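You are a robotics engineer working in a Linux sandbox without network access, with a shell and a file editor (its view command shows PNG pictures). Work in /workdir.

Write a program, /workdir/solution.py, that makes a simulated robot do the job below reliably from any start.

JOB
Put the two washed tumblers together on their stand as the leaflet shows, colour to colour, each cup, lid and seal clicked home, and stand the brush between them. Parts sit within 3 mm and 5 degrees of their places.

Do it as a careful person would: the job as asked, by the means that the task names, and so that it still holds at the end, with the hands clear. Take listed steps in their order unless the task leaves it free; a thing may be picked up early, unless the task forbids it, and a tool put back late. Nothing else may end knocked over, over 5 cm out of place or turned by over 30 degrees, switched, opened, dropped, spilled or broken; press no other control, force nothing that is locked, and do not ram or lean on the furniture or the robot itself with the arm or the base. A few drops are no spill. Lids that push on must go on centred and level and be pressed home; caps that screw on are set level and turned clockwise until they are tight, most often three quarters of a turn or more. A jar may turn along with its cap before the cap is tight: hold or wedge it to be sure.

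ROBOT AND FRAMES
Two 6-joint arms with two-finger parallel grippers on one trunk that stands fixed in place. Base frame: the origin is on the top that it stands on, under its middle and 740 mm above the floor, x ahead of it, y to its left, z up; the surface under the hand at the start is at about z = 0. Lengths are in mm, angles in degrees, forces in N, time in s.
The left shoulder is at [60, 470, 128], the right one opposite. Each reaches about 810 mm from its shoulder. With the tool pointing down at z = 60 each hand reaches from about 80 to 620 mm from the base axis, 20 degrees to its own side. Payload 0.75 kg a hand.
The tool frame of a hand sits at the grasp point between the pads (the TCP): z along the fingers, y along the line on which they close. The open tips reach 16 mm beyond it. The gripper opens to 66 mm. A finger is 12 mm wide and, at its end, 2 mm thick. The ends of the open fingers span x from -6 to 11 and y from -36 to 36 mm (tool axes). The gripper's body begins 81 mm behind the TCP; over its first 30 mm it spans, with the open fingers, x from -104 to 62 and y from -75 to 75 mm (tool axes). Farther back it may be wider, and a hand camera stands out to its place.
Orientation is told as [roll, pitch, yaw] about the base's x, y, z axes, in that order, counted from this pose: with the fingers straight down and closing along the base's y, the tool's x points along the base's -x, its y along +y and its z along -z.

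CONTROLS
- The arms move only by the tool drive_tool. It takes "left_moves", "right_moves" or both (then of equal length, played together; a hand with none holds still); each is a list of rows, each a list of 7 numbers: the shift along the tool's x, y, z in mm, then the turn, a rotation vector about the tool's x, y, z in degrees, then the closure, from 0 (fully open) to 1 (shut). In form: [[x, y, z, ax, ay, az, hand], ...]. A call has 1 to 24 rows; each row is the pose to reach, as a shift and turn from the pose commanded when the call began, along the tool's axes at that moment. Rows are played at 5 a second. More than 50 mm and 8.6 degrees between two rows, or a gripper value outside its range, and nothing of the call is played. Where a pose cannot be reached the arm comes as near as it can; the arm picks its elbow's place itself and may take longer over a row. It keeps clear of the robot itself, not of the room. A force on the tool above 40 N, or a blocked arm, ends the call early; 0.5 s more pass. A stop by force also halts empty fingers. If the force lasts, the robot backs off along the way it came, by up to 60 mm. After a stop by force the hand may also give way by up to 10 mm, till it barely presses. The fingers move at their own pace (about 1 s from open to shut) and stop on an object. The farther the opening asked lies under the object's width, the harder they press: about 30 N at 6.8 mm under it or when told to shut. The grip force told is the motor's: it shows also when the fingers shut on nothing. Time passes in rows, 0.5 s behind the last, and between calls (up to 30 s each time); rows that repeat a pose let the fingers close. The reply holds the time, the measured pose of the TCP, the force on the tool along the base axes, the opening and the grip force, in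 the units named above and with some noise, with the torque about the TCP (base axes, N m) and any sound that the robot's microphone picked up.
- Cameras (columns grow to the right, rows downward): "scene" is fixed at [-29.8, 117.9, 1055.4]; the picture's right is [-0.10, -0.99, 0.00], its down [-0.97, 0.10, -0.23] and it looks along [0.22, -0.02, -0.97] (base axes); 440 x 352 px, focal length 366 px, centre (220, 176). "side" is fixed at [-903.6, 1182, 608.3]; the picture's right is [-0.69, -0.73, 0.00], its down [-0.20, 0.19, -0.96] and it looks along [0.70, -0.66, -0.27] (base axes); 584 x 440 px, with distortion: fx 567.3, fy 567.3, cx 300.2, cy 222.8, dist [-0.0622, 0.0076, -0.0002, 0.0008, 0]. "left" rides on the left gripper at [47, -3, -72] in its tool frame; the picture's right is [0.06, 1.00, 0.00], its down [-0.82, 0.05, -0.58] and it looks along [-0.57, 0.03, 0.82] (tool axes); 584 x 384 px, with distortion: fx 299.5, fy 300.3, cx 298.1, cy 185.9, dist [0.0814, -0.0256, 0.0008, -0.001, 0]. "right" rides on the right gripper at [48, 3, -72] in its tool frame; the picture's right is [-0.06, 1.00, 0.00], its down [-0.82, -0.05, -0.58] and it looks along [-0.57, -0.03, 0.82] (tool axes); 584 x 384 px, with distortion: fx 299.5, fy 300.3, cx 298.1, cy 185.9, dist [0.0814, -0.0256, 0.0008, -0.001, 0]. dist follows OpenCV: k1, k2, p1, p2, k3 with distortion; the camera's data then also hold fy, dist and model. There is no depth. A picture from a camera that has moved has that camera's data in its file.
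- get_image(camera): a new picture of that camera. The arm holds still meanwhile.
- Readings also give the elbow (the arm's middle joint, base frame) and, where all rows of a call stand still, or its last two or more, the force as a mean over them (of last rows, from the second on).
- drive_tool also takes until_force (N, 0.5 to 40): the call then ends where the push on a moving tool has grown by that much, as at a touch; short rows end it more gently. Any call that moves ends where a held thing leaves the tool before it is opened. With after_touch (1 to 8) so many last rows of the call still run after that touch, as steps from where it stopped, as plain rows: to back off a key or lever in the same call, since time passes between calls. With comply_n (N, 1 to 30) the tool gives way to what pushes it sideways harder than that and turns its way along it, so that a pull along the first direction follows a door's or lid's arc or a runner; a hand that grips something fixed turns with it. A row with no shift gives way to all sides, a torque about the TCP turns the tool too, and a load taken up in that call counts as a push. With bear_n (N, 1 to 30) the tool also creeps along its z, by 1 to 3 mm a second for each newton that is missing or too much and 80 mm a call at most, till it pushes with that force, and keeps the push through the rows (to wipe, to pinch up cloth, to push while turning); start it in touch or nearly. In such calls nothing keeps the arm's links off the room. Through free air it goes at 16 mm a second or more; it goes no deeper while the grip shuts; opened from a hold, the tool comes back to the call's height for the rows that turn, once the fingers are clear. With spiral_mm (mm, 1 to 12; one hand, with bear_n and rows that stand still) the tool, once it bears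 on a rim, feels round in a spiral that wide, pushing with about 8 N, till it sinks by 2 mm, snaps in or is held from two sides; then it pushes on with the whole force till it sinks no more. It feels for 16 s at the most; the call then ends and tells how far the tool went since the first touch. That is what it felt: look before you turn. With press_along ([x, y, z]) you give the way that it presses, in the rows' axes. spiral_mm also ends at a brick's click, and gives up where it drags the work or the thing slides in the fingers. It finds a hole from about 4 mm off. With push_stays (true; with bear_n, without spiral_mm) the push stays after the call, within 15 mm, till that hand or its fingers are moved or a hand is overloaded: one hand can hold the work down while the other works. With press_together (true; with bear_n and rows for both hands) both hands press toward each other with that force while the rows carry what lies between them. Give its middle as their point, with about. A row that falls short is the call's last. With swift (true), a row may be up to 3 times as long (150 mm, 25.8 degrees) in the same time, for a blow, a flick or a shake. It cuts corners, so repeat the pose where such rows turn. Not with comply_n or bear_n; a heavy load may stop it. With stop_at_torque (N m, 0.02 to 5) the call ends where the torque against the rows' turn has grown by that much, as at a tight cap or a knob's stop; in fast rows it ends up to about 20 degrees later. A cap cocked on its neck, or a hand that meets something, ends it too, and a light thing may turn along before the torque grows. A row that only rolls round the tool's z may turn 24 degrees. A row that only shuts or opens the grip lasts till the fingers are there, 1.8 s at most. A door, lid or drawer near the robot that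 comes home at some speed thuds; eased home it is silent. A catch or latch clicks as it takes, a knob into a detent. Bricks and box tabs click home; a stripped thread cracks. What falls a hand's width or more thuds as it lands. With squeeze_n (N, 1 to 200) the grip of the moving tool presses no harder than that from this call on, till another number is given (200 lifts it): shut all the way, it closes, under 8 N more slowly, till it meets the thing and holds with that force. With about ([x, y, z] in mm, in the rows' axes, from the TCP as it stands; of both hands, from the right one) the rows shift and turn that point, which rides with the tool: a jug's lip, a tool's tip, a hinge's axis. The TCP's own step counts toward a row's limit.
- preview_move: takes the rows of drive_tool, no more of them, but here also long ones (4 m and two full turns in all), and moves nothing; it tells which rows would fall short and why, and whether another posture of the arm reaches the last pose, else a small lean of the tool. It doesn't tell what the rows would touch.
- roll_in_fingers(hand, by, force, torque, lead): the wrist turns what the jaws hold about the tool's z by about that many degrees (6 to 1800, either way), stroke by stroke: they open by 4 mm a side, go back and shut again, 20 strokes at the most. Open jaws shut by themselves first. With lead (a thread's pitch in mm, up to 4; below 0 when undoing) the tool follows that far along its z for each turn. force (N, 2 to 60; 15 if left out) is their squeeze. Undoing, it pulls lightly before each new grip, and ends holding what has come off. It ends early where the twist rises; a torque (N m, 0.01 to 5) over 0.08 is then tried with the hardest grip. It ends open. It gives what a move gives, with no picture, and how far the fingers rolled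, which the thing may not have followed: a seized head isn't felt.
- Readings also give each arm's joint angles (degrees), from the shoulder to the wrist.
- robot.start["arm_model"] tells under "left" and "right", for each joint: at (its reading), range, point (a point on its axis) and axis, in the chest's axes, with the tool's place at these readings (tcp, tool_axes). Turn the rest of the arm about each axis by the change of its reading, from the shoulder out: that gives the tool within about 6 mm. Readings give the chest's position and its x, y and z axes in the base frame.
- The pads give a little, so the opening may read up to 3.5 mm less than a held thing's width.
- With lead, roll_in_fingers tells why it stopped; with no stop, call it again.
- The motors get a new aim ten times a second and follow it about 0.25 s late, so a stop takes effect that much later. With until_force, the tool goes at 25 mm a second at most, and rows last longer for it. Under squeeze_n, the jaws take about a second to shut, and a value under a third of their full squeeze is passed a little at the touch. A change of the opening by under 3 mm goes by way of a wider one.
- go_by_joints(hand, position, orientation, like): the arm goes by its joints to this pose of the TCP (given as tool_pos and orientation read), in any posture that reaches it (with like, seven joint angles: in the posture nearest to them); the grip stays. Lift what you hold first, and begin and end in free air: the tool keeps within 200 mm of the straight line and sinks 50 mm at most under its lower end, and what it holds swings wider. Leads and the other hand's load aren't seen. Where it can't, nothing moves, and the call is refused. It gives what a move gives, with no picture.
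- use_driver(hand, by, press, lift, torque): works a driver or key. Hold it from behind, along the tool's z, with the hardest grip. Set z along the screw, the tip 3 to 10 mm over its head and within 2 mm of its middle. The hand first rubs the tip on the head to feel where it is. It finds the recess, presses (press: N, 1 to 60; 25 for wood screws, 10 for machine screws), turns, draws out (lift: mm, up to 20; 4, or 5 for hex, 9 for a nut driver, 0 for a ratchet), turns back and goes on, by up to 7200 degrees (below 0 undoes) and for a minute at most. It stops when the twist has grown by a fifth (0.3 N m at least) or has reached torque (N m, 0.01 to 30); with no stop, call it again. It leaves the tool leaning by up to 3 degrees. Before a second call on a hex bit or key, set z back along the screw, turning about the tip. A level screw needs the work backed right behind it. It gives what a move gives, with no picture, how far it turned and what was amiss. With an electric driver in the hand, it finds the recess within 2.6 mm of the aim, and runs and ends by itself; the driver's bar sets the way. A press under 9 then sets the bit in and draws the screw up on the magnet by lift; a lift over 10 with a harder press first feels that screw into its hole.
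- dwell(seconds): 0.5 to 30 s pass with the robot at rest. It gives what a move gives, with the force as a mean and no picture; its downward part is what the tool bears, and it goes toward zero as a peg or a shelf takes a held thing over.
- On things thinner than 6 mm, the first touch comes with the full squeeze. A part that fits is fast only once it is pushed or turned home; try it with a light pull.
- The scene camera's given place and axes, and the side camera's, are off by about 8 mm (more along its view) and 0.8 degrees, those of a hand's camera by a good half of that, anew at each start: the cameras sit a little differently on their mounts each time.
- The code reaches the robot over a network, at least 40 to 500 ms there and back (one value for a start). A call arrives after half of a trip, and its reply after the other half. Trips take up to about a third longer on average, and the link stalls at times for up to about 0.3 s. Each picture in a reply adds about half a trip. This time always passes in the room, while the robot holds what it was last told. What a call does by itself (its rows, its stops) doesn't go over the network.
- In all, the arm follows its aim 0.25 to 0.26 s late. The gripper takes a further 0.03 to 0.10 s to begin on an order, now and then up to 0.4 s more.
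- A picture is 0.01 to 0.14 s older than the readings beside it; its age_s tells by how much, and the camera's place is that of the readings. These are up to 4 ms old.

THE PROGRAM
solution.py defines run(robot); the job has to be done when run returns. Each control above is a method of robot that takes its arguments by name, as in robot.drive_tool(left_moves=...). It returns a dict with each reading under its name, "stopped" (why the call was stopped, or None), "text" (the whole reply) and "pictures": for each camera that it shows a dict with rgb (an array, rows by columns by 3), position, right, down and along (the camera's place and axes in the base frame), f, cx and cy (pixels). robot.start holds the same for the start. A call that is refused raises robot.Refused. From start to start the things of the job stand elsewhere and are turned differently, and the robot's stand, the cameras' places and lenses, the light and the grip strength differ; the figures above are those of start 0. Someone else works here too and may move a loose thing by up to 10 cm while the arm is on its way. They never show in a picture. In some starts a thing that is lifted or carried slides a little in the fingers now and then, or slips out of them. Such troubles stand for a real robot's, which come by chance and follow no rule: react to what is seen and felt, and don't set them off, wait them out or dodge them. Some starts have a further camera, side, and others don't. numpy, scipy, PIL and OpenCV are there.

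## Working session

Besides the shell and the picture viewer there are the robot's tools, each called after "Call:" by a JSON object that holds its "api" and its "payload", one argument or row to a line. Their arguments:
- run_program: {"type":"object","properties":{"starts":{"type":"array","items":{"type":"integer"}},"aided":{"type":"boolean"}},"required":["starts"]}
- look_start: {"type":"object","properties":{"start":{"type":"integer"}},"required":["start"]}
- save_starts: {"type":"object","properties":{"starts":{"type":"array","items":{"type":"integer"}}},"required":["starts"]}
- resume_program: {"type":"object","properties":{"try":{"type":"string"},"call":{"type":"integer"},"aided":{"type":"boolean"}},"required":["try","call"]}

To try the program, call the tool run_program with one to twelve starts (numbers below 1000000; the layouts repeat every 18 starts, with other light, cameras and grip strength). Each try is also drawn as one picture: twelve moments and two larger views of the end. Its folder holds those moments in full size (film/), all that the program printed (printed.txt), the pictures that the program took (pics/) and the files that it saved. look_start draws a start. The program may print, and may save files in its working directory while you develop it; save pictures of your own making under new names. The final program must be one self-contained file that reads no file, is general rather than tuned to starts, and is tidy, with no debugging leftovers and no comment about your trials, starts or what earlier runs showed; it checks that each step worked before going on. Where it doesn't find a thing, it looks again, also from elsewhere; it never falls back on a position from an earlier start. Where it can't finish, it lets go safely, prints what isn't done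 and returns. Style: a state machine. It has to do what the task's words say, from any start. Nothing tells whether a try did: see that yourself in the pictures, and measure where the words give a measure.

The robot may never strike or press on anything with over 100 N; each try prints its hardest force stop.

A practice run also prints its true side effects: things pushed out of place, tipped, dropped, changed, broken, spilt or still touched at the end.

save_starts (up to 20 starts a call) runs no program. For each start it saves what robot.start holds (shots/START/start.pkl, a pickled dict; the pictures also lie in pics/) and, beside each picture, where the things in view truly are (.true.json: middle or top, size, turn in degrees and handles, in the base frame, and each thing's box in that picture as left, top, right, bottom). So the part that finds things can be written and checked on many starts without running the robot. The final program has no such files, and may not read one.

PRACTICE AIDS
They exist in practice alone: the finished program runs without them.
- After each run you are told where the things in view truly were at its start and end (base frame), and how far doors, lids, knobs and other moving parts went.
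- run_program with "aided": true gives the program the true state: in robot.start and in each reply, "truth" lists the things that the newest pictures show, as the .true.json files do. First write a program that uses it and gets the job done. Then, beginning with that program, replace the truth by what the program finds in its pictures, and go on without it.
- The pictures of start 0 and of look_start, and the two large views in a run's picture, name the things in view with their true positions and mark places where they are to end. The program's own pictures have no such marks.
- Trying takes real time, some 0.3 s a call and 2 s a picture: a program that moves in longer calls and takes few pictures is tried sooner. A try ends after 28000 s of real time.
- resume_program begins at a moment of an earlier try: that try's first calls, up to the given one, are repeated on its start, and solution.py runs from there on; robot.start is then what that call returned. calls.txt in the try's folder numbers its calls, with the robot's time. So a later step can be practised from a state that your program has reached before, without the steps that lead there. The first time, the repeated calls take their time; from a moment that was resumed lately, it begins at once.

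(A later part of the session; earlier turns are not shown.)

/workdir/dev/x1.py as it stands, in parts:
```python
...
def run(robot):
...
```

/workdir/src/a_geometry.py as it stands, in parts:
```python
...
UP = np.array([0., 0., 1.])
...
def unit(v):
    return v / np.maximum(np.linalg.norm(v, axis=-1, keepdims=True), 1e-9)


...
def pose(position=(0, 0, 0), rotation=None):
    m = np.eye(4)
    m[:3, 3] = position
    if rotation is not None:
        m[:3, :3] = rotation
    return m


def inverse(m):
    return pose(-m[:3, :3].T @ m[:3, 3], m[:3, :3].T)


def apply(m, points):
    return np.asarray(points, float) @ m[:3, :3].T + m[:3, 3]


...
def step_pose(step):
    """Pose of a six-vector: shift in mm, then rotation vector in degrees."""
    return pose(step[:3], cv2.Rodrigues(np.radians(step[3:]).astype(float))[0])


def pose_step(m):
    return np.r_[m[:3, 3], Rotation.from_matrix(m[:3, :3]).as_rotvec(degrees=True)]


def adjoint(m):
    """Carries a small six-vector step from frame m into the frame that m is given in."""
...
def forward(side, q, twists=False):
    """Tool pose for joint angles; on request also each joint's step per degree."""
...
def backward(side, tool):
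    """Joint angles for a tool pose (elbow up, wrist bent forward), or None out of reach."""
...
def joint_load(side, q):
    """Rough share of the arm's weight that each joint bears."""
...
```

View /tmp/m.png

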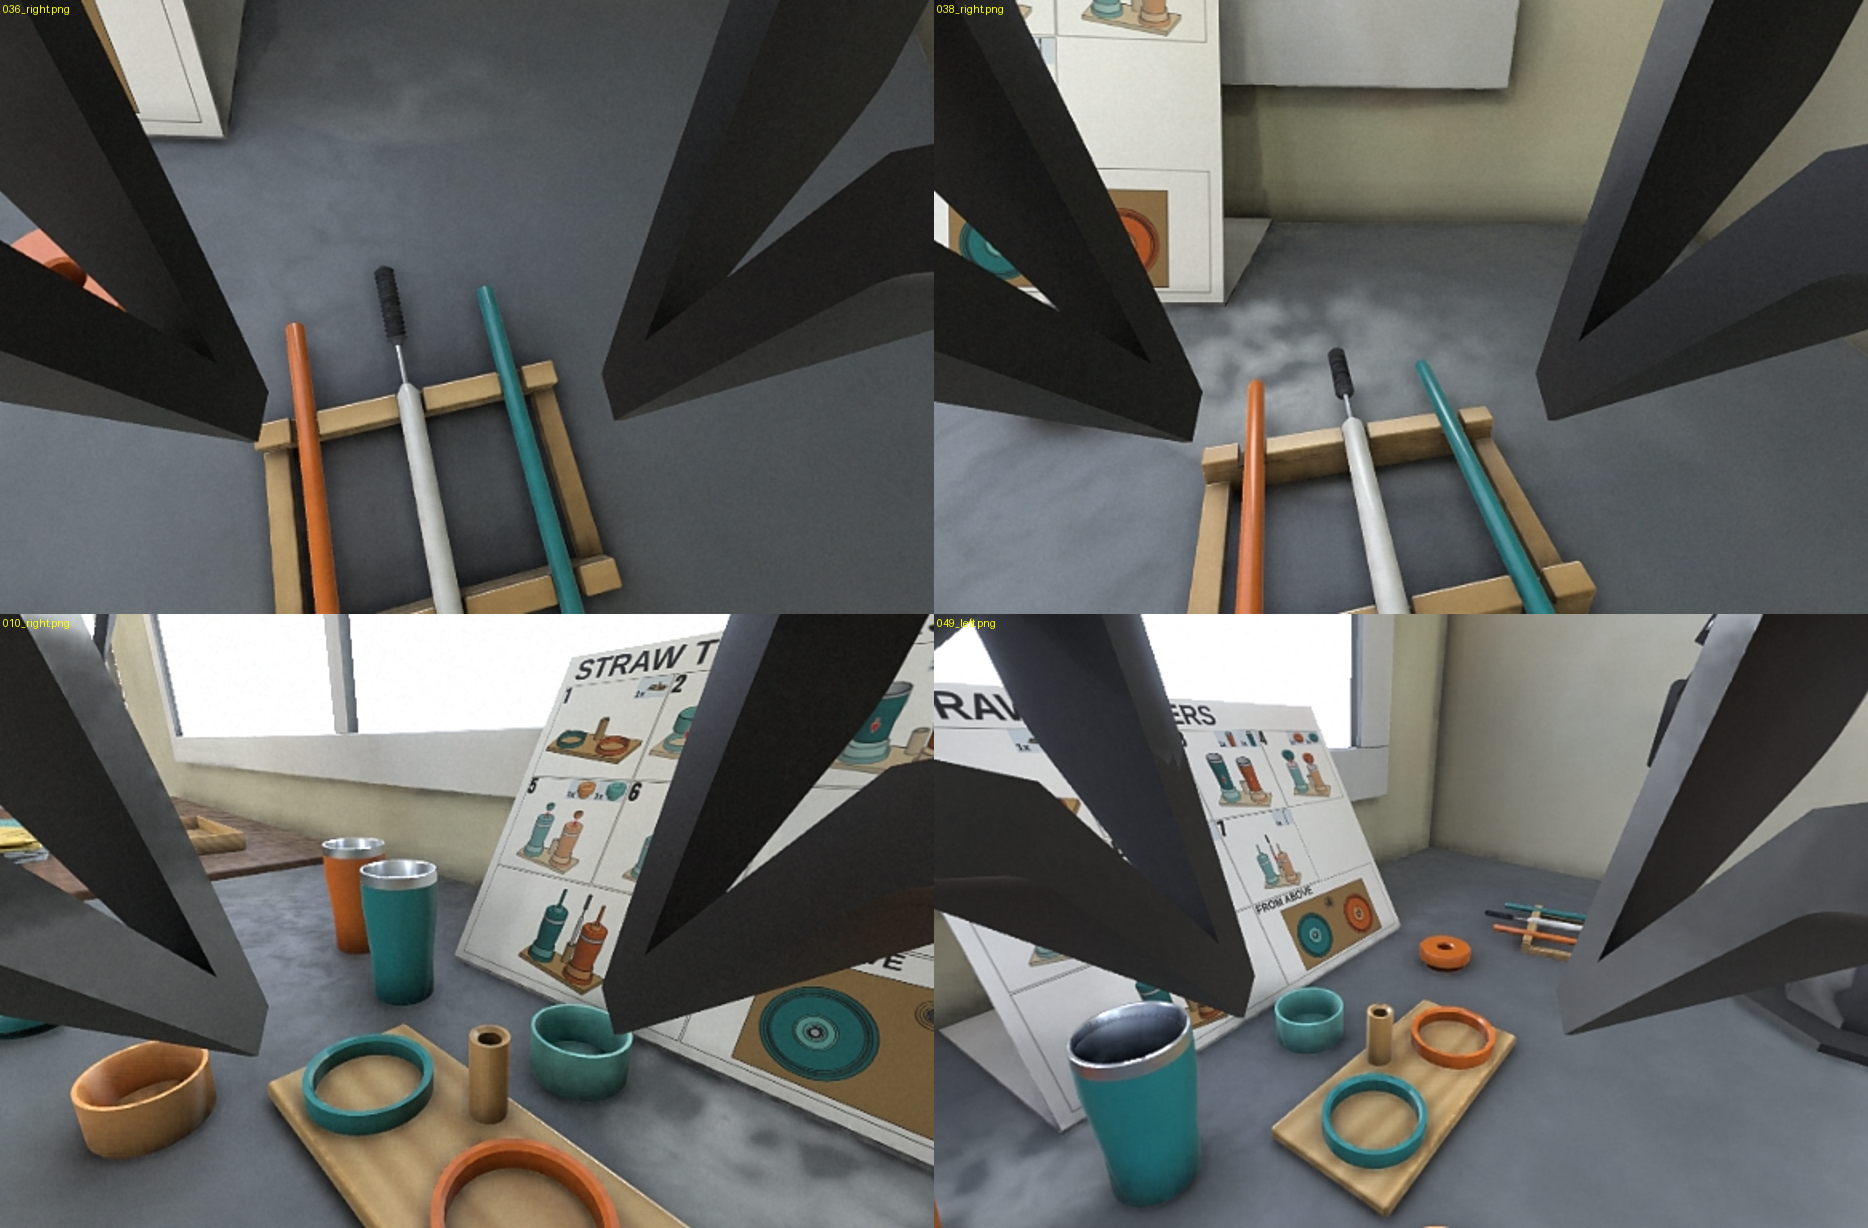

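```bash
cd /workdir
cat > src/b_shapes.py <<'E'


# ------------------------------------------------------------------ shapes

class Turned:
    """A turned solid: its (radius, height) outline, a paint for each stretch, and its marked corners."""

    def __init__(self, outline, paints, marked=(), at=(0, 0, 0)):
        self.corner = np.array(outline, float)
        self.run = np.roll(self.corner, -1, 0) - self.corner
        self.normal = unit(self.run[:, ::-1] * [1, -1])
        self.paints, self.marked, self.at = paints, marked, np.array(at, float)
        self.radius, self.height = self.corner.max(0)
        around = np.radians(np.arange(0, 360, 30))
        self.hull = np.vstack([self.ring(self.corner[i], around) for i in range(len(self.corner))]) + self.at

    @staticmethod
    def ring(rz, angles):
        rz = np.broadcast_to(rz, (len(angles), 2))
        return np.c_[rz[:, 0] * np.cos(angles), rz[:, 0] * np.sin(angles), rz[:, 1]]

    def facing(self, stretch, rz, angles, eye):
        """How squarely a stretch faces the eye at these angles, times the distance."""
        across = eye[0] * np.cos(angles) + eye[1] * np.sin(angles)
        return self.normal[stretch, 0] * (across - rz[0]) + self.normal[stretch, 1] * (eye[2] - rz[1])

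    def edges(self, eye, spacing):
        """Yields points, tangents and outward directions of the edges that can show from the eye."""
        eye = eye - self.at
        for i, rz in enumerate(self.corner):
            if rz[0] > 0:
                a = np.linspace(0, 2 * np.pi, int(np.clip(2 * np.pi * rz[0] / spacing, 16, 120)), False)
                before, after = self.facing(i - 1, rz, a, eye), self.facing(i, rz, a, eye)
                convex = self.run[i - 1] @ self.normal[i] > 0
                a = a[(before * after < 0) & convex | (i in self.marked) & (np.maximum(before, after) > 0)]
                yield (self.ring(rz, a) + self.at, self.ring((1, 0), a + np.pi / 2),
                       self.ring(unit(self.normal[i - 1] + self.normal[i]), a))
            count = int(np.linalg.norm(self.run[i]) / spacing)
            if self.normal[i, 0] > .7 and count:
                grazing = (rz[0] - self.normal[i, 1] * (eye[2] - rz[1]) / self.normal[i, 0]) / np.hypot(*eye[:2])
                if abs(grazing) < 1:
                    a = np.arctan2(eye[1], eye[0]) + np.repeat([1, -1], count) * np.arccos(grazing)
                    along = np.tile(np.arange(count) + .5, 2)[:, None] / count
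                    yield (self.ring(rz + along * self.run[i], a) + self.at,
                           self.ring(unit(self.run[i]), a), self.ring(self.normal[i], a))

    def patches(self, eye):
        """Yields painted points that face the eye, with their paint and apparent area."""
        eye = eye - self.at
        around = np.arctan2(eye[1], eye[0]) + np.radians(np.arange(0, 360, 24))
        for i, paint in enumerate(self.paints):
            length = np.linalg.norm(self.run[i])
            count = int(length / 16) + 1
            for j in range(count * (paint != '.')):
                rz = self.corner[i] + self.run[i] * (j + .5) / count
                square = self.facing(i, rz, around, eye) / np.linalg.norm(eye - UP * rz[1])
                a = around[square > .4]
                yield (self.ring(rz + .3 * self.normal[i], a) + self.at, paint,
                       square[square > .4] * rz[0] * length / count)

    def hides(self, points, eye):
        """Which of the lines of sight from the points to the eye pass through the solid."""
        start, sight = (points - self.at)[:, None], (eye - points)[:, None]
        rise = np.where(self.run[:, 1] == 0, .02, self.run[:, 1])
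        slope = self.run[:, 0] / rise
        r0, dr = self.corner[:, 0] + slope * (start[..., 2] - self.corner[:, 1]), slope * sight[..., 2]
        a = (sight[..., :2] ** 2).sum(-1) - dr ** 2
        b = (sight[..., :2] * start[..., :2]).sum(-1) - r0 * dr
        square = b * b - a * ((start[..., :2] ** 2).sum(-1) - r0 ** 2)
        t = (np.array([1, -1])[:, None, None] * np.sqrt(np.abs(square)) - b) / np.where(a == 0, 1e-9, a)
        share = (start[..., 2] + t * sight[..., 2] - self.corner[:, 1]) / rise
        return ((square > 0) & (t > 0) & (t < 1) & (share >= 0) & (share <= 1)).any((0, 2))


class Flat:
    """Straight edges, and painted points between them."""

    def __init__(self, lines, paint='.', points=np.zeros((0, 3)), area=0.):
        self.lines, self.paint, self.points, self.area = np.array(lines, float), paint, np.array(points, float), area
        self.hull = self.lines.reshape(-1, 3)

    def edges(self, eye, spacing):
        for start, end in self.lines:
            along = np.linspace(.06, .94, int(np.linalg.norm(end - start) / spacing / 1.5) + 2)[:, None]
            yield start + along * (end - start), unit(end - start) + 0 * along, UP + 0 * along

    def patches(self, eye):
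        if len(self.points):
            yield self.points, self.paint, np.full(len(self.points), self.area)

    def hides(self, points, eye):
        return np.zeros(len(points), bool)


class Shape:
    def __init__(self, *pieces):
        self.pieces = pieces
        self.hull = np.vstack([piece.hull for piece in pieces])
        self.middle = (self.hull.min(0) + self.hull.max(0)) / 2
        self.reach = np.linalg.norm(self.hull - self.middle, axis=1).max()
        self.radius, self.height = np.hypot(*self.hull[:, :2].T).max(), self.hull[:, 2].max()

    def edges(self, eye):
        spacing = max(np.linalg.norm(eye - self.middle) / 75, .8)
        return [np.vstack(x) for x in zip(*(e for piece in self.pieces for e in piece.edges(eye, spacing)))]

    def patches(self, eye):
        found = [p for piece in self.pieces for p in piece.patches(eye)]
        return (np.vstack([np.zeros((0, 3))] + [points for points, _, _ in found]),
                np.array([PAINTS.index(paint) for points, paint, _ in found for _ in points], int),
                np.concatenate([np.zeros(0)] + [area for _, _, area in found]))


PAINTS = 'towl'                     # teal, orange, wood, light
COLOURS = ('teal', 'orange')
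BOARD_TOP = 10.
RING_AT = {'teal': (-56.5, -5.8, BOARD_TOP), 'orange': (56.5, -5.8, BOARD_TOP)}
TUBE_AT = (0, 31.65, BOARD_TOP)
OUTLINES = {
    'ring': ([(30.55, 0), (35.4, 0), (35.4, 12.4), (32.45, 12.4), (30.55, 10.5)], '.ccc.', (0, 1)),
    'boot': ([(0, 0), (27.9, 0), (29.4, 2.4), (29.5, 30), (27.05, 30), (25.7, 4.3), (0, 4.3)], '..c.cc.', (3, 4)),
    'cup': ([(0, 0), (22.4, 0), (24.6, 2.3), (24.6, 25), (26, 45), (28.1, 65), (29, 80), (28.9, 96.5),
             (28.9, 105), (26.7, 105), (20, 4), (0, 4)], '..ccccc.....', (7,)),
    'lid': ([(9.1, 0), (24, 0), (25, 1.9), (25, 8.65), (29.4, 8.65), (29.4, 19.55), (27.95, 21.9),
             (10.7, 21.9), (9.1, 20)], '....c.c..', (7,)),
    'seal': ([(4.85, 0), (7.4, 0), (8.4, 1.7), (8.4, 7.85), (13.4, 7.85), (13.4, 16.7), (12, 19), (7.05, 19),
              (4.85, 15.8)], '....c.c..', (7,)),
    'straw': ([(0, 0), (4, 0), (4, 170), (0, 170)], '.c..', ()),
    'brush': ([(0, 0), (4, 0), (5, 1.5), (5, 112), (3, 118), (1.2, 118), (1.2, 140), (4.6, 140), (4.6, 172),
               (3, 174), (0, 174)], '..l........', ()),
}


def turned(kind, colour='', at=(0, 0, 0)):
    outline, paints, marked = OUTLINES[kind]
    return Turned(outline, paints.replace('c', colour[:1]), marked, at)


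def stand_shape():
    corners = [(x, y, BOARD_TOP - .5) for x, y in ((-100, -48), (100, -48), (100, 48), (-100, 48))]
    wood = [(x, y, BOARD_TOP + .3) for x in (-88, -57, -20, 20, 57, 88) for y in (-43, -6, 40)]
    board = Flat(list(zip(corners, np.roll(corners, 1, 0))), 'w', [p for p in wood if p[1] != -6 or abs(p[0]) == 57], 90)
    tube = Turned([(6.2, 0), (10.2, 0), (10.2, 45.8), (6.2, 45.8)], '.w..', (3,), TUBE_AT)
    return Shape(board, tube, *(turned('ring', colour, RING_AT[colour]) for colour in COLOURS))


LEAFLET_SIZE = np.array([96., 210., 265.])      # how far its face leans back, half its width, its height


def leaflet_shape():
    foot, top = LEAFLET_SIZE * [0, 1, 0] + UP, LEAFLET_SIZE
    mirror = [1, -1, 1]
    margin = [(2, y, 6) for y in range(-200, 201, 40)]
    return Shape(Flat([(foot, foot * mirror), (foot, top), (foot * mirror, top * mirror)], 'l', margin, 1))


def finger_shape(width):
    """The edges of the two fingers that their own camera sees."""
    lines = np.array([[(-14.9, 3.9, -25), (-.65, -.1, 13.8)], [(-.65, -.1, 13.8), (9.4, -.07, 13.8)],
                      [(9.4, 1.3, 13.8), (17, 19, -25)]]) + [0, width / 2, 0]
    return Shape(Flat(np.vstack([lines, lines * [1, -1, 1]])))


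def slab(near, far):
    """Corners of a block between two cross-sections, each (x from, x to, y from, y to, z)."""
    return np.array([(x, y, s[4]) for s in (near, far) for x in s[:2] for y in s[2:4]], float)


def hand_blocks(width):
    """The hand as blocks in the tool frame: four for the fingers, then rail, camera, bracket and wrist."""
    finger = [slab((-.7, 9.4, 0, 1.5, 14), (-15, 17, 3.9, 19, -25)) + [0, width / 2, 0],
              slab((-15, 17, 3.9, 19, -25), (-27, 25, 6, 24, -48)) + [0, width / 2, 0]]
    return finger + [f * [1, -1, 1] for f in finger] + [
        slab((-28, 33, -width / 2 - 28, width / 2 + 28, -45), (-28, 33, -width / 2 - 32, width / 2 + 32, -72)),
        slab((-27, 27, -75, 75, -72), (-27, 27, -75, 75, -102)),
        slab((27, 62, -16, 16, -66), (27, 62, -16, 16, -100)),
        slab((-104, -27, -24, 24, -81), (-104, -27, -24, 24, -128)),
        slab((-35, 35, -42, 42, -102), (-35, 35, -42, 42, -230))]
E
cat > src/c_picture.py <<'E'


# ---------------------------------------------------------------- pictures

def camera_pose(data):
    u, _, vt = np.linalg.svd(np.c_[data['right'], data['down'], data['along']])
    return pose(data['position'], u @ vt)


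class Lens:
    def __init__(self, data):
        self.size = np.array(data['rgb'].shape[1::-1])
        self.focal = np.array([data['f'], data.get('fy', data['f'])])
        self.centre = np.array([data['cx'], data['cy']])
        self.dist = np.array(data.get('dist', np.zeros(5)), float)

    def project(self, points):
        xy = points[..., :2] / np.maximum(points[..., 2:], 1)
        x, y = xy[..., 0], xy[..., 1]
        k1, k2, p1, p2, k3 = self.dist
        r2 = np.minimum(x * x + y * y, 2.5)
        skew = np.stack([2 * p1 * x * y + p2 * (r2 + 2 * x * x), 2 * p2 * x * y + p1 * (r2 + 2 * y * y)], -1)
        bent = xy * (1 + r2 * (k1 + r2 * (k2 + r2 * k3)))[..., None] + skew * (r2 < 2.5)[..., None]
        return bent * self.focal + self.centre

    def rays(self, pixels):
        flat = cv2.undistortPoints(((pixels - self.centre) / self.focal).reshape(-1, 1, 2), np.eye(3), self.dist)
        return np.c_[flat[:, 0], np.ones(len(flat))]

    def cover(self, mask, points, grow):
        """Fills the outline of camera-frame points into the mask, grown by some pixels."""
        points = points[points[:, 2] > 8]
        if len(points) > 2:
            hull = cv2.convexHull(np.clip(self.project(points), -5000, 5000).round().astype(np.int32))
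            cv2.fillConvexPoly(mask, hull, 1)
            cv2.polylines(mask, [hull], True, 1, 2 * grow)

    def lookup(self, maps, layers, pixels):
        """Values of stacked maps at the pixels; the maps' border stands for all that lies outside."""
        at = np.clip(pixels + .5, 0, self.size - 1).astype(int)
        return maps[layers, at[..., 1], at[..., 0]]


class Picture:
    """A picture's paint masks and edges."""
    DIRECTIONS = 8

    def __init__(self, data):
        self.lens = Lens(data)
        smooth = cv2.GaussianBlur(data['rgb'].astype(np.float32), (0, 0), .7) + 4
        chroma = -np.diff(np.log(smooth), axis=2)
        light = smooth.mean(2)
        usable = (light > 25) & (light < 235)
        grey = np.zeros(2)
        for spread in (.4, .15, .08):
            plain = usable & (np.linalg.norm(chroma - grey, axis=2) < spread)
            grey = np.median(chroma[plain], axis=0) if plain.any() else grey
        red, yellow = np.moveaxis(chroma - grey, 2, 0)
        self.light = light
        paints = np.array([(-red - .1) / .12, np.minimum((red - .2) / .12, (yellow - .15) / .1),
                           np.minimum((red + yellow - .2) / .2, (.55 - red) / .1),
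                           np.minimum((light / cv2.blur(light, (61, 61)) - 1.05) / .15, (.35 - np.hypot(red, yellow)) / .1)])
        self.paints = self.framed(np.clip(paints, 0, 1))
        r, g, b = np.moveaxis(np.sqrt(smooth * np.exp([-grey[0], 0, grey[1]])) * 20, 2, 0)
        self.opponent = np.dstack([(r + g + b) / 3, 1.5 * (r - g), 1.5 * (g - b)]).astype(np.float32)
        dx, dy = (cv2.Sobel(self.opponent, cv2.CV_32F, *order, scale=1 / 8) for order in ((1, 0), (0, 1)))
        total = (dx * dx + dy * dy).sum(2) + 1e-6
        self.grain = max(float(np.sqrt(np.median(total))), .8)
        strength = np.clip((np.sqrt(total) / self.grain - 2) / 6, 0, 1)
        layers = []
        for a in np.arange(self.DIRECTIONS) * np.pi / self.DIRECTIONS:
            share = ((dx * np.float32(np.cos(a)) + dy * np.float32(np.sin(a))) ** 2).sum(2) / total
            layers.append(cv2.GaussianBlur(strength * np.clip(share * 5 - 3.7, 0, 1), (0, 0), 1.2))
        self.edges = self.framed(np.array(layers))

    @staticmethod
    def framed(maps):
        maps[:, [0, -1]] = maps[:, :, [0, -1]] = 0
        return maps

    def nearest_edges(self, pixels, normals, reach):
        """For each pixel the offset along its normal to the likeliest edge, and whether there is one."""
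        offsets = np.arange(-reach - 1, reach + 1.01, .5)
        line = pixels[:, None] + normals[:, None] * offsets[:, None]
        values = 0
        for aside in (-1, 0, 1):
            at = (line + aside * (normals[:, None, ::-1] * [1, -1])).astype(np.float32)
            values = values + cv2.remap(self.opponent, at, None, cv2.INTER_LINEAR, borderMode=cv2.BORDER_REPLICATE) / 3
        slope = np.linalg.norm(values[:, 2:] - values[:, :-2], axis=2) / self.grain
        before, here, after = slope[:, :-2], slope[:, 1:-1], slope[:, 2:]
        offsets = offsets[2:-2]
        merit = ((here >= after) & (here > before) & (here > 2.5)) * np.minimum(here, 15)
        merit = merit * np.exp(-1.4 * (offsets / reach) ** 2)
        best = np.arange(len(pixels)), merit.argmax(1)
        fine = .25 * (before[best] - after[best]) / np.minimum(before[best] - 2 * here[best] + after[best], -1e-6)
        return offsets[best[1]] + fine, merit[best] > 0
E
cat > src/d_estimate.py <<'E'


# -------------------------------------------------------------- estimation

class Belief:
    """One Kalman filter over the errors of the arms and the poses of all things."""

    def __init__(self):
        self.nodes, self.cov = [], np.zeros((0, 0))

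    def add(self, node, sigma):
        first = len(self.cov)
        self.cov = np.pad(self.cov, (0, len(sigma)))
        index = np.arange(first, len(self.cov))
        self.cov[index, index] = np.square(sigma)
        if node not in self.nodes:
            self.nodes.append(node)
        return index

    def update(self, jacobian, fit):
        cross = self.cov @ jacobian.T
        gain = cross @ np.linalg.inv(np.eye(6) + fit.information @ jacobian @ cross)
        self.cov -= gain @ fit.information @ cross.T
        self.cov = (self.cov + self.cov.T) / 2
        for node in self.nodes:
            node.correct(gain @ fit.evidence)


class Node:
    """A frame whose pose on its parent (the table, if there is none) is being estimated."""

    def __init__(self, belief, parent=None, local=np.eye(4), sigma=(0,) * 6):
        self.belief, self.parent, self.local = belief, parent, local
        self.index = belief.add(self, sigma)

    def frame(self):
        return self.parent.frame() @ self.local if self.parent else self.local

    def jacobian(self):
        columns = self.parent.jacobian() if self.parent else np.zeros((6, len(self.belief.cov)))
        columns[:, self.index] += adjoint(self.frame())
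        return columns

    def correct(self, change):
        self.local = self.local @ step_pose(change[self.index])

    def doubt(self, sigma, about):
        """Covariance of the node's own step, for deviations told in the frame about."""
        spread = adjoint(inverse(self.frame()) @ about) * np.array(sigma)
        return spread @ spread.T

    def loosen(self, cov):
        self.belief.cov[np.ix_(self.index, self.index)] += cov

    def fade(self, share):
        self.belief.cov[self.index] *= share
        self.belief.cov[:, self.index] *= share


class Flange(Node):
    """The true tool frame: the joint readings plus their offsets and flex, and a small wandering rest."""
    WANDER = np.array([.5, .5, .4, .1, .1, .1])

    def __init__(self, belief, side, q):
        super().__init__(belief, sigma=self.WANDER)
        self.side, self.q, self.error = side, q, np.zeros(12)
        self.error_index = belief.add(self, [1.5, 1.5, 1.5, 2, 2, 2.5, 0, .7, .7, .7, .7, 0])

    def offsets(self, q):
        return self.error[:6] + self.error[6:] * joint_load(self.side, q)

    def frame(self, q=None):
        q = self.q if q is None else q
        return forward(self.side, q + self.offsets(q)) @ self.local

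    def readings_for(self, frame):
        q = backward(self.side, frame @ inverse(self.local))
        return None if q is None else q - self.offsets(q)

    def jacobian(self):
        columns = super().jacobian()
        twists = forward(self.side, self.q + self.offsets(self.q), True)[1]
        columns[:, self.error_index] = np.hstack([twists, twists * joint_load(self.side, self.q)])
        return columns

    def correct(self, change):
        super().correct(change)
        self.error = self.error + change[self.error_index]

    def moved_to(self, q):
        share = np.exp(-np.linalg.norm(q - self.q) / 15)
        self.q, self.local = q, step_pose(pose_step(self.local) * share)
        self.fade(share)
        self.loosen(np.diag((1 - share ** 2) * self.WANDER ** 2))
        drifting = self.error_index[:6]
        self.belief.cov[drifting, drifting] += (1 - share) * .02 ** 2


class Thing(Node):
    """Something in the scene. It is known once it has been found, and missed when it is not where it was."""

    def __init__(self, belief, kind, colour, shape):
        super().__init__(belief)
        self.kind, self.colour, self.shape = kind, colour, shape
        self.name = f'{colour} {kind}'.strip()
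        self.known, self.missed, self.pivot = False, False, pose(shape.middle)

    def put(self, parent, frame, sigma, pivot=None):
        """Starts the estimate afresh. Deviations are told about the pivot, along its axes."""
        self.parent, self.local = parent, inverse(parent.frame()) @ frame if parent else frame
        self.pivot = inverse(frame) @ (pose(apply(frame, self.shape.middle)) if pivot is None else pivot)
        self.known, self.missed = True, False
        self.fade(0)
        self.loosen(self.spread(sigma))

    def spread(self, sigma):
        return self.doubt(sigma, self.frame() @ self.pivot)

    def middle(self):
        return apply(self.frame(), self.shape.middle)

    def rests_on(self, other):
        return self.parent is other or isinstance(self.parent, Thing) and self.parent.rests_on(other)


class View:
    """What a camera at some pose can see: hands are masked out, things hide each other."""

    def __init__(self, lens, camera, blocks, things):
        self.lens, self.camera = lens, camera
        self.mask = np.zeros(lens.size[::-1], np.uint8)
        for block in blocks:
            lens.cover(self.mask, apply(inverse(camera), block), 4)
        cv2.rectangle(self.mask, (0, 0), tuple(int(n) - 1 for n in lens.size), 1, 6)
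        self.placed = [(thing, thing.frame()) for thing in things]

    def open_to_view(self, thing, frame, points):
        """Which points of the thing are in the picture and unhidden, and which are not hidden by itself."""
        eye = self.camera[:3, 3]
        seen = apply(inverse(self.camera) @ frame, points)
        local_eye = apply(inverse(frame), eye)
        free = ~np.any([piece.hides(points, local_eye) for piece in thing.shape.pieces], 0)
        shown = free & (seen[:, 2] > 20) & (self.lens.lookup(self.mask[None], 0, self.lens.project(seen)) == 0)
        for other, at in self.placed:
            if other is not thing and shown.any():
                middle = apply(at, other.shape.middle) - eye
                sight = unit(apply(frame, points) - eye)
                near = shown & (np.linalg.norm(np.cross(sight, middle), axis=1) < other.shape.reach)
                if near.any():
                    there, its_eye = apply(inverse(at) @ frame, points[near]), apply(inverse(at), eye)
                    shown[near] = ~np.any([piece.hides(there, its_eye) for piece in other.shape.pieces], 0)
        return shown, free

    def edges(self, thing, frame):
        """The thing's edge points and tangents that show, and their share of its outline."""
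        points, tangents, outward = thing.shape.edges(apply(inverse(frame), self.camera[:3, 3]))
        shown, free = self.open_to_view(thing, frame, points + .4 * outward)
        return points[shown], tangents[shown], shown.sum() / max(free.sum(), 1)

    def patches(self, thing, frame):
        points, paints, areas = thing.shape.patches(apply(inverse(frame), self.camera[:3, 3]))
        shown = self.open_to_view(thing, frame, points)[0] if len(points) else []
        return points[shown], paints[shown], areas[shown]


class Fit:
    """Fits a thing's edges to a picture, from a guess with a covariance, and scores the result."""

    def __init__(self, picture, view, thing, frame, cov):
        self.picture, self.view, self.thing, self.frame, self.cov = picture, view, thing, frame, cov
        self.step, self.information, self.evidence = np.zeros(6), np.zeros((6, 6)), np.zeros(6)
        self.relative = inverse(view.camera) @ frame
        self.scale = picture.lens.focal[0] / max(apply(self.relative, thing.shape.middle)[2], 50)
        self.edge = self.paint = self.score = 0.
        self.sample()

    def result(self):
        return self.frame @ step_pose(self.step)

    def sample(self):
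        self.points, self.tangents, self.shown = self.view.edges(self.thing, self.result())
        self.usable = len(self.points) >= 12

    def pixels(self, points):
        return self.picture.lens.project(apply(self.relative @ step_pose(self.step), points))

    def outline(self):
        pixels = self.pixels(self.points)
        return pixels, unit(self.pixels(self.points + .5 * self.tangents) - pixels)[:, ::-1] * [1, -1]

    def jacobian(self, points, directions):
        """How far the points move along picture directions, per step of the thing."""
        relative = self.relative @ step_pose(self.step)
        seen = apply(relative, points)
        pull = np.c_[directions, -(directions * seen[:, :2]).sum(1) / seen[:, 2]]
        pull = (pull * self.picture.lens.focal[0] / seen[:, 2:]) @ relative[:3, :3]
        return np.c_[pull, np.radians(np.cross(points, pull))]

    def slide(self, limit):
        """Shifts the outline over the picture to its best place; returns how well it lies there."""
        middle = np.tile(self.points.mean(0), (2, 1))
        jacobian = self.jacobian(middle, np.eye(2))
        cov = jacobian @ self.cov @ jacobian.T + np.eye(2)
        reach = min(3.5 * np.sqrt(np.linalg.eigvalsh(cov)[1]), limit)
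        if reach < 4:
            return 1.
        steps = np.arange(-int(reach / 2), int(reach / 2) + 1) * 2.
        shifts = np.stack(np.meshgrid(steps, steps), -1).reshape(-1, 1, 2)
        picture, lookup = self.picture, self.picture.lens.lookup
        pixels, normals = (x[::len(self.points) // 90 + 1] for x in self.outline())
        layers = np.round(np.arctan2(normals[:, 1], normals[:, 0]) / np.pi * picture.DIRECTIONS).astype(int)
        merit = lookup(picture.edges, layers % picture.DIRECTIONS, pixels + shifts).mean(1)
        points, paints, areas = self.view.patches(self.thing, self.result())
        if len(points):
            few = slice(None, None, len(points) // 40 + 1)
            merit = merit * (.2 + lookup(picture.paints, paints[few], self.pixels(points[few]) + shifts)
                             @ areas[few] / areas[few].sum())
        weight = np.linalg.inv(cov)
        best = np.argmax(merit * np.exp(-.02 * (shifts[:, 0] @ weight * shifts[:, 0]).sum(1)))
        self.step = self.step + self.cov @ jacobian.T @ weight @ shifts[best, 0]
        self.sample()
        return merit[best]

    def refine(self):
        for reach in (7, 5, 4, 3, 2, 2, 1.5):
            if reach in (4, 1.5):
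                self.sample()
            if not self.usable:
                return self
            pixels, normals = self.outline()
            offsets, found = self.picture.nearest_edges(pixels, normals, reach)
            jacobian = self.jacobian(self.points, normals)
            blur = np.hypot(.2, .12 * self.scale)
            weights = found / (1 + (offsets / (blur + .15 * reach)) ** 2) ** 2 / blur ** 2 * 20 / (len(pixels) + 20)
            self.information = jacobian.T * weights @ jacobian
            self.evidence = jacobian.T * weights @ (offsets + jacobian @ self.step)
            self.step = self.cov @ np.linalg.solve(np.eye(6) + self.information @ self.cov, self.evidence)
        self.edge = np.mean(found & (np.abs(offsets) < .45 + 1.2 * blur))
        points, paints, areas = self.view.patches(self.thing, self.result())
        self.paint = 1.
        if len(points) > 3:
            self.paint = self.picture.lens.lookup(self.picture.paints, paints, self.pixels(points)) @ areas / areas.sum()
        self.score = self.edge * min(1., self.paint / .75)
        return self

    def solve(self, limit=50):
        if self.usable:
            self.slide(limit)
        return self.refine()
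E
```

```text
(no output)
```

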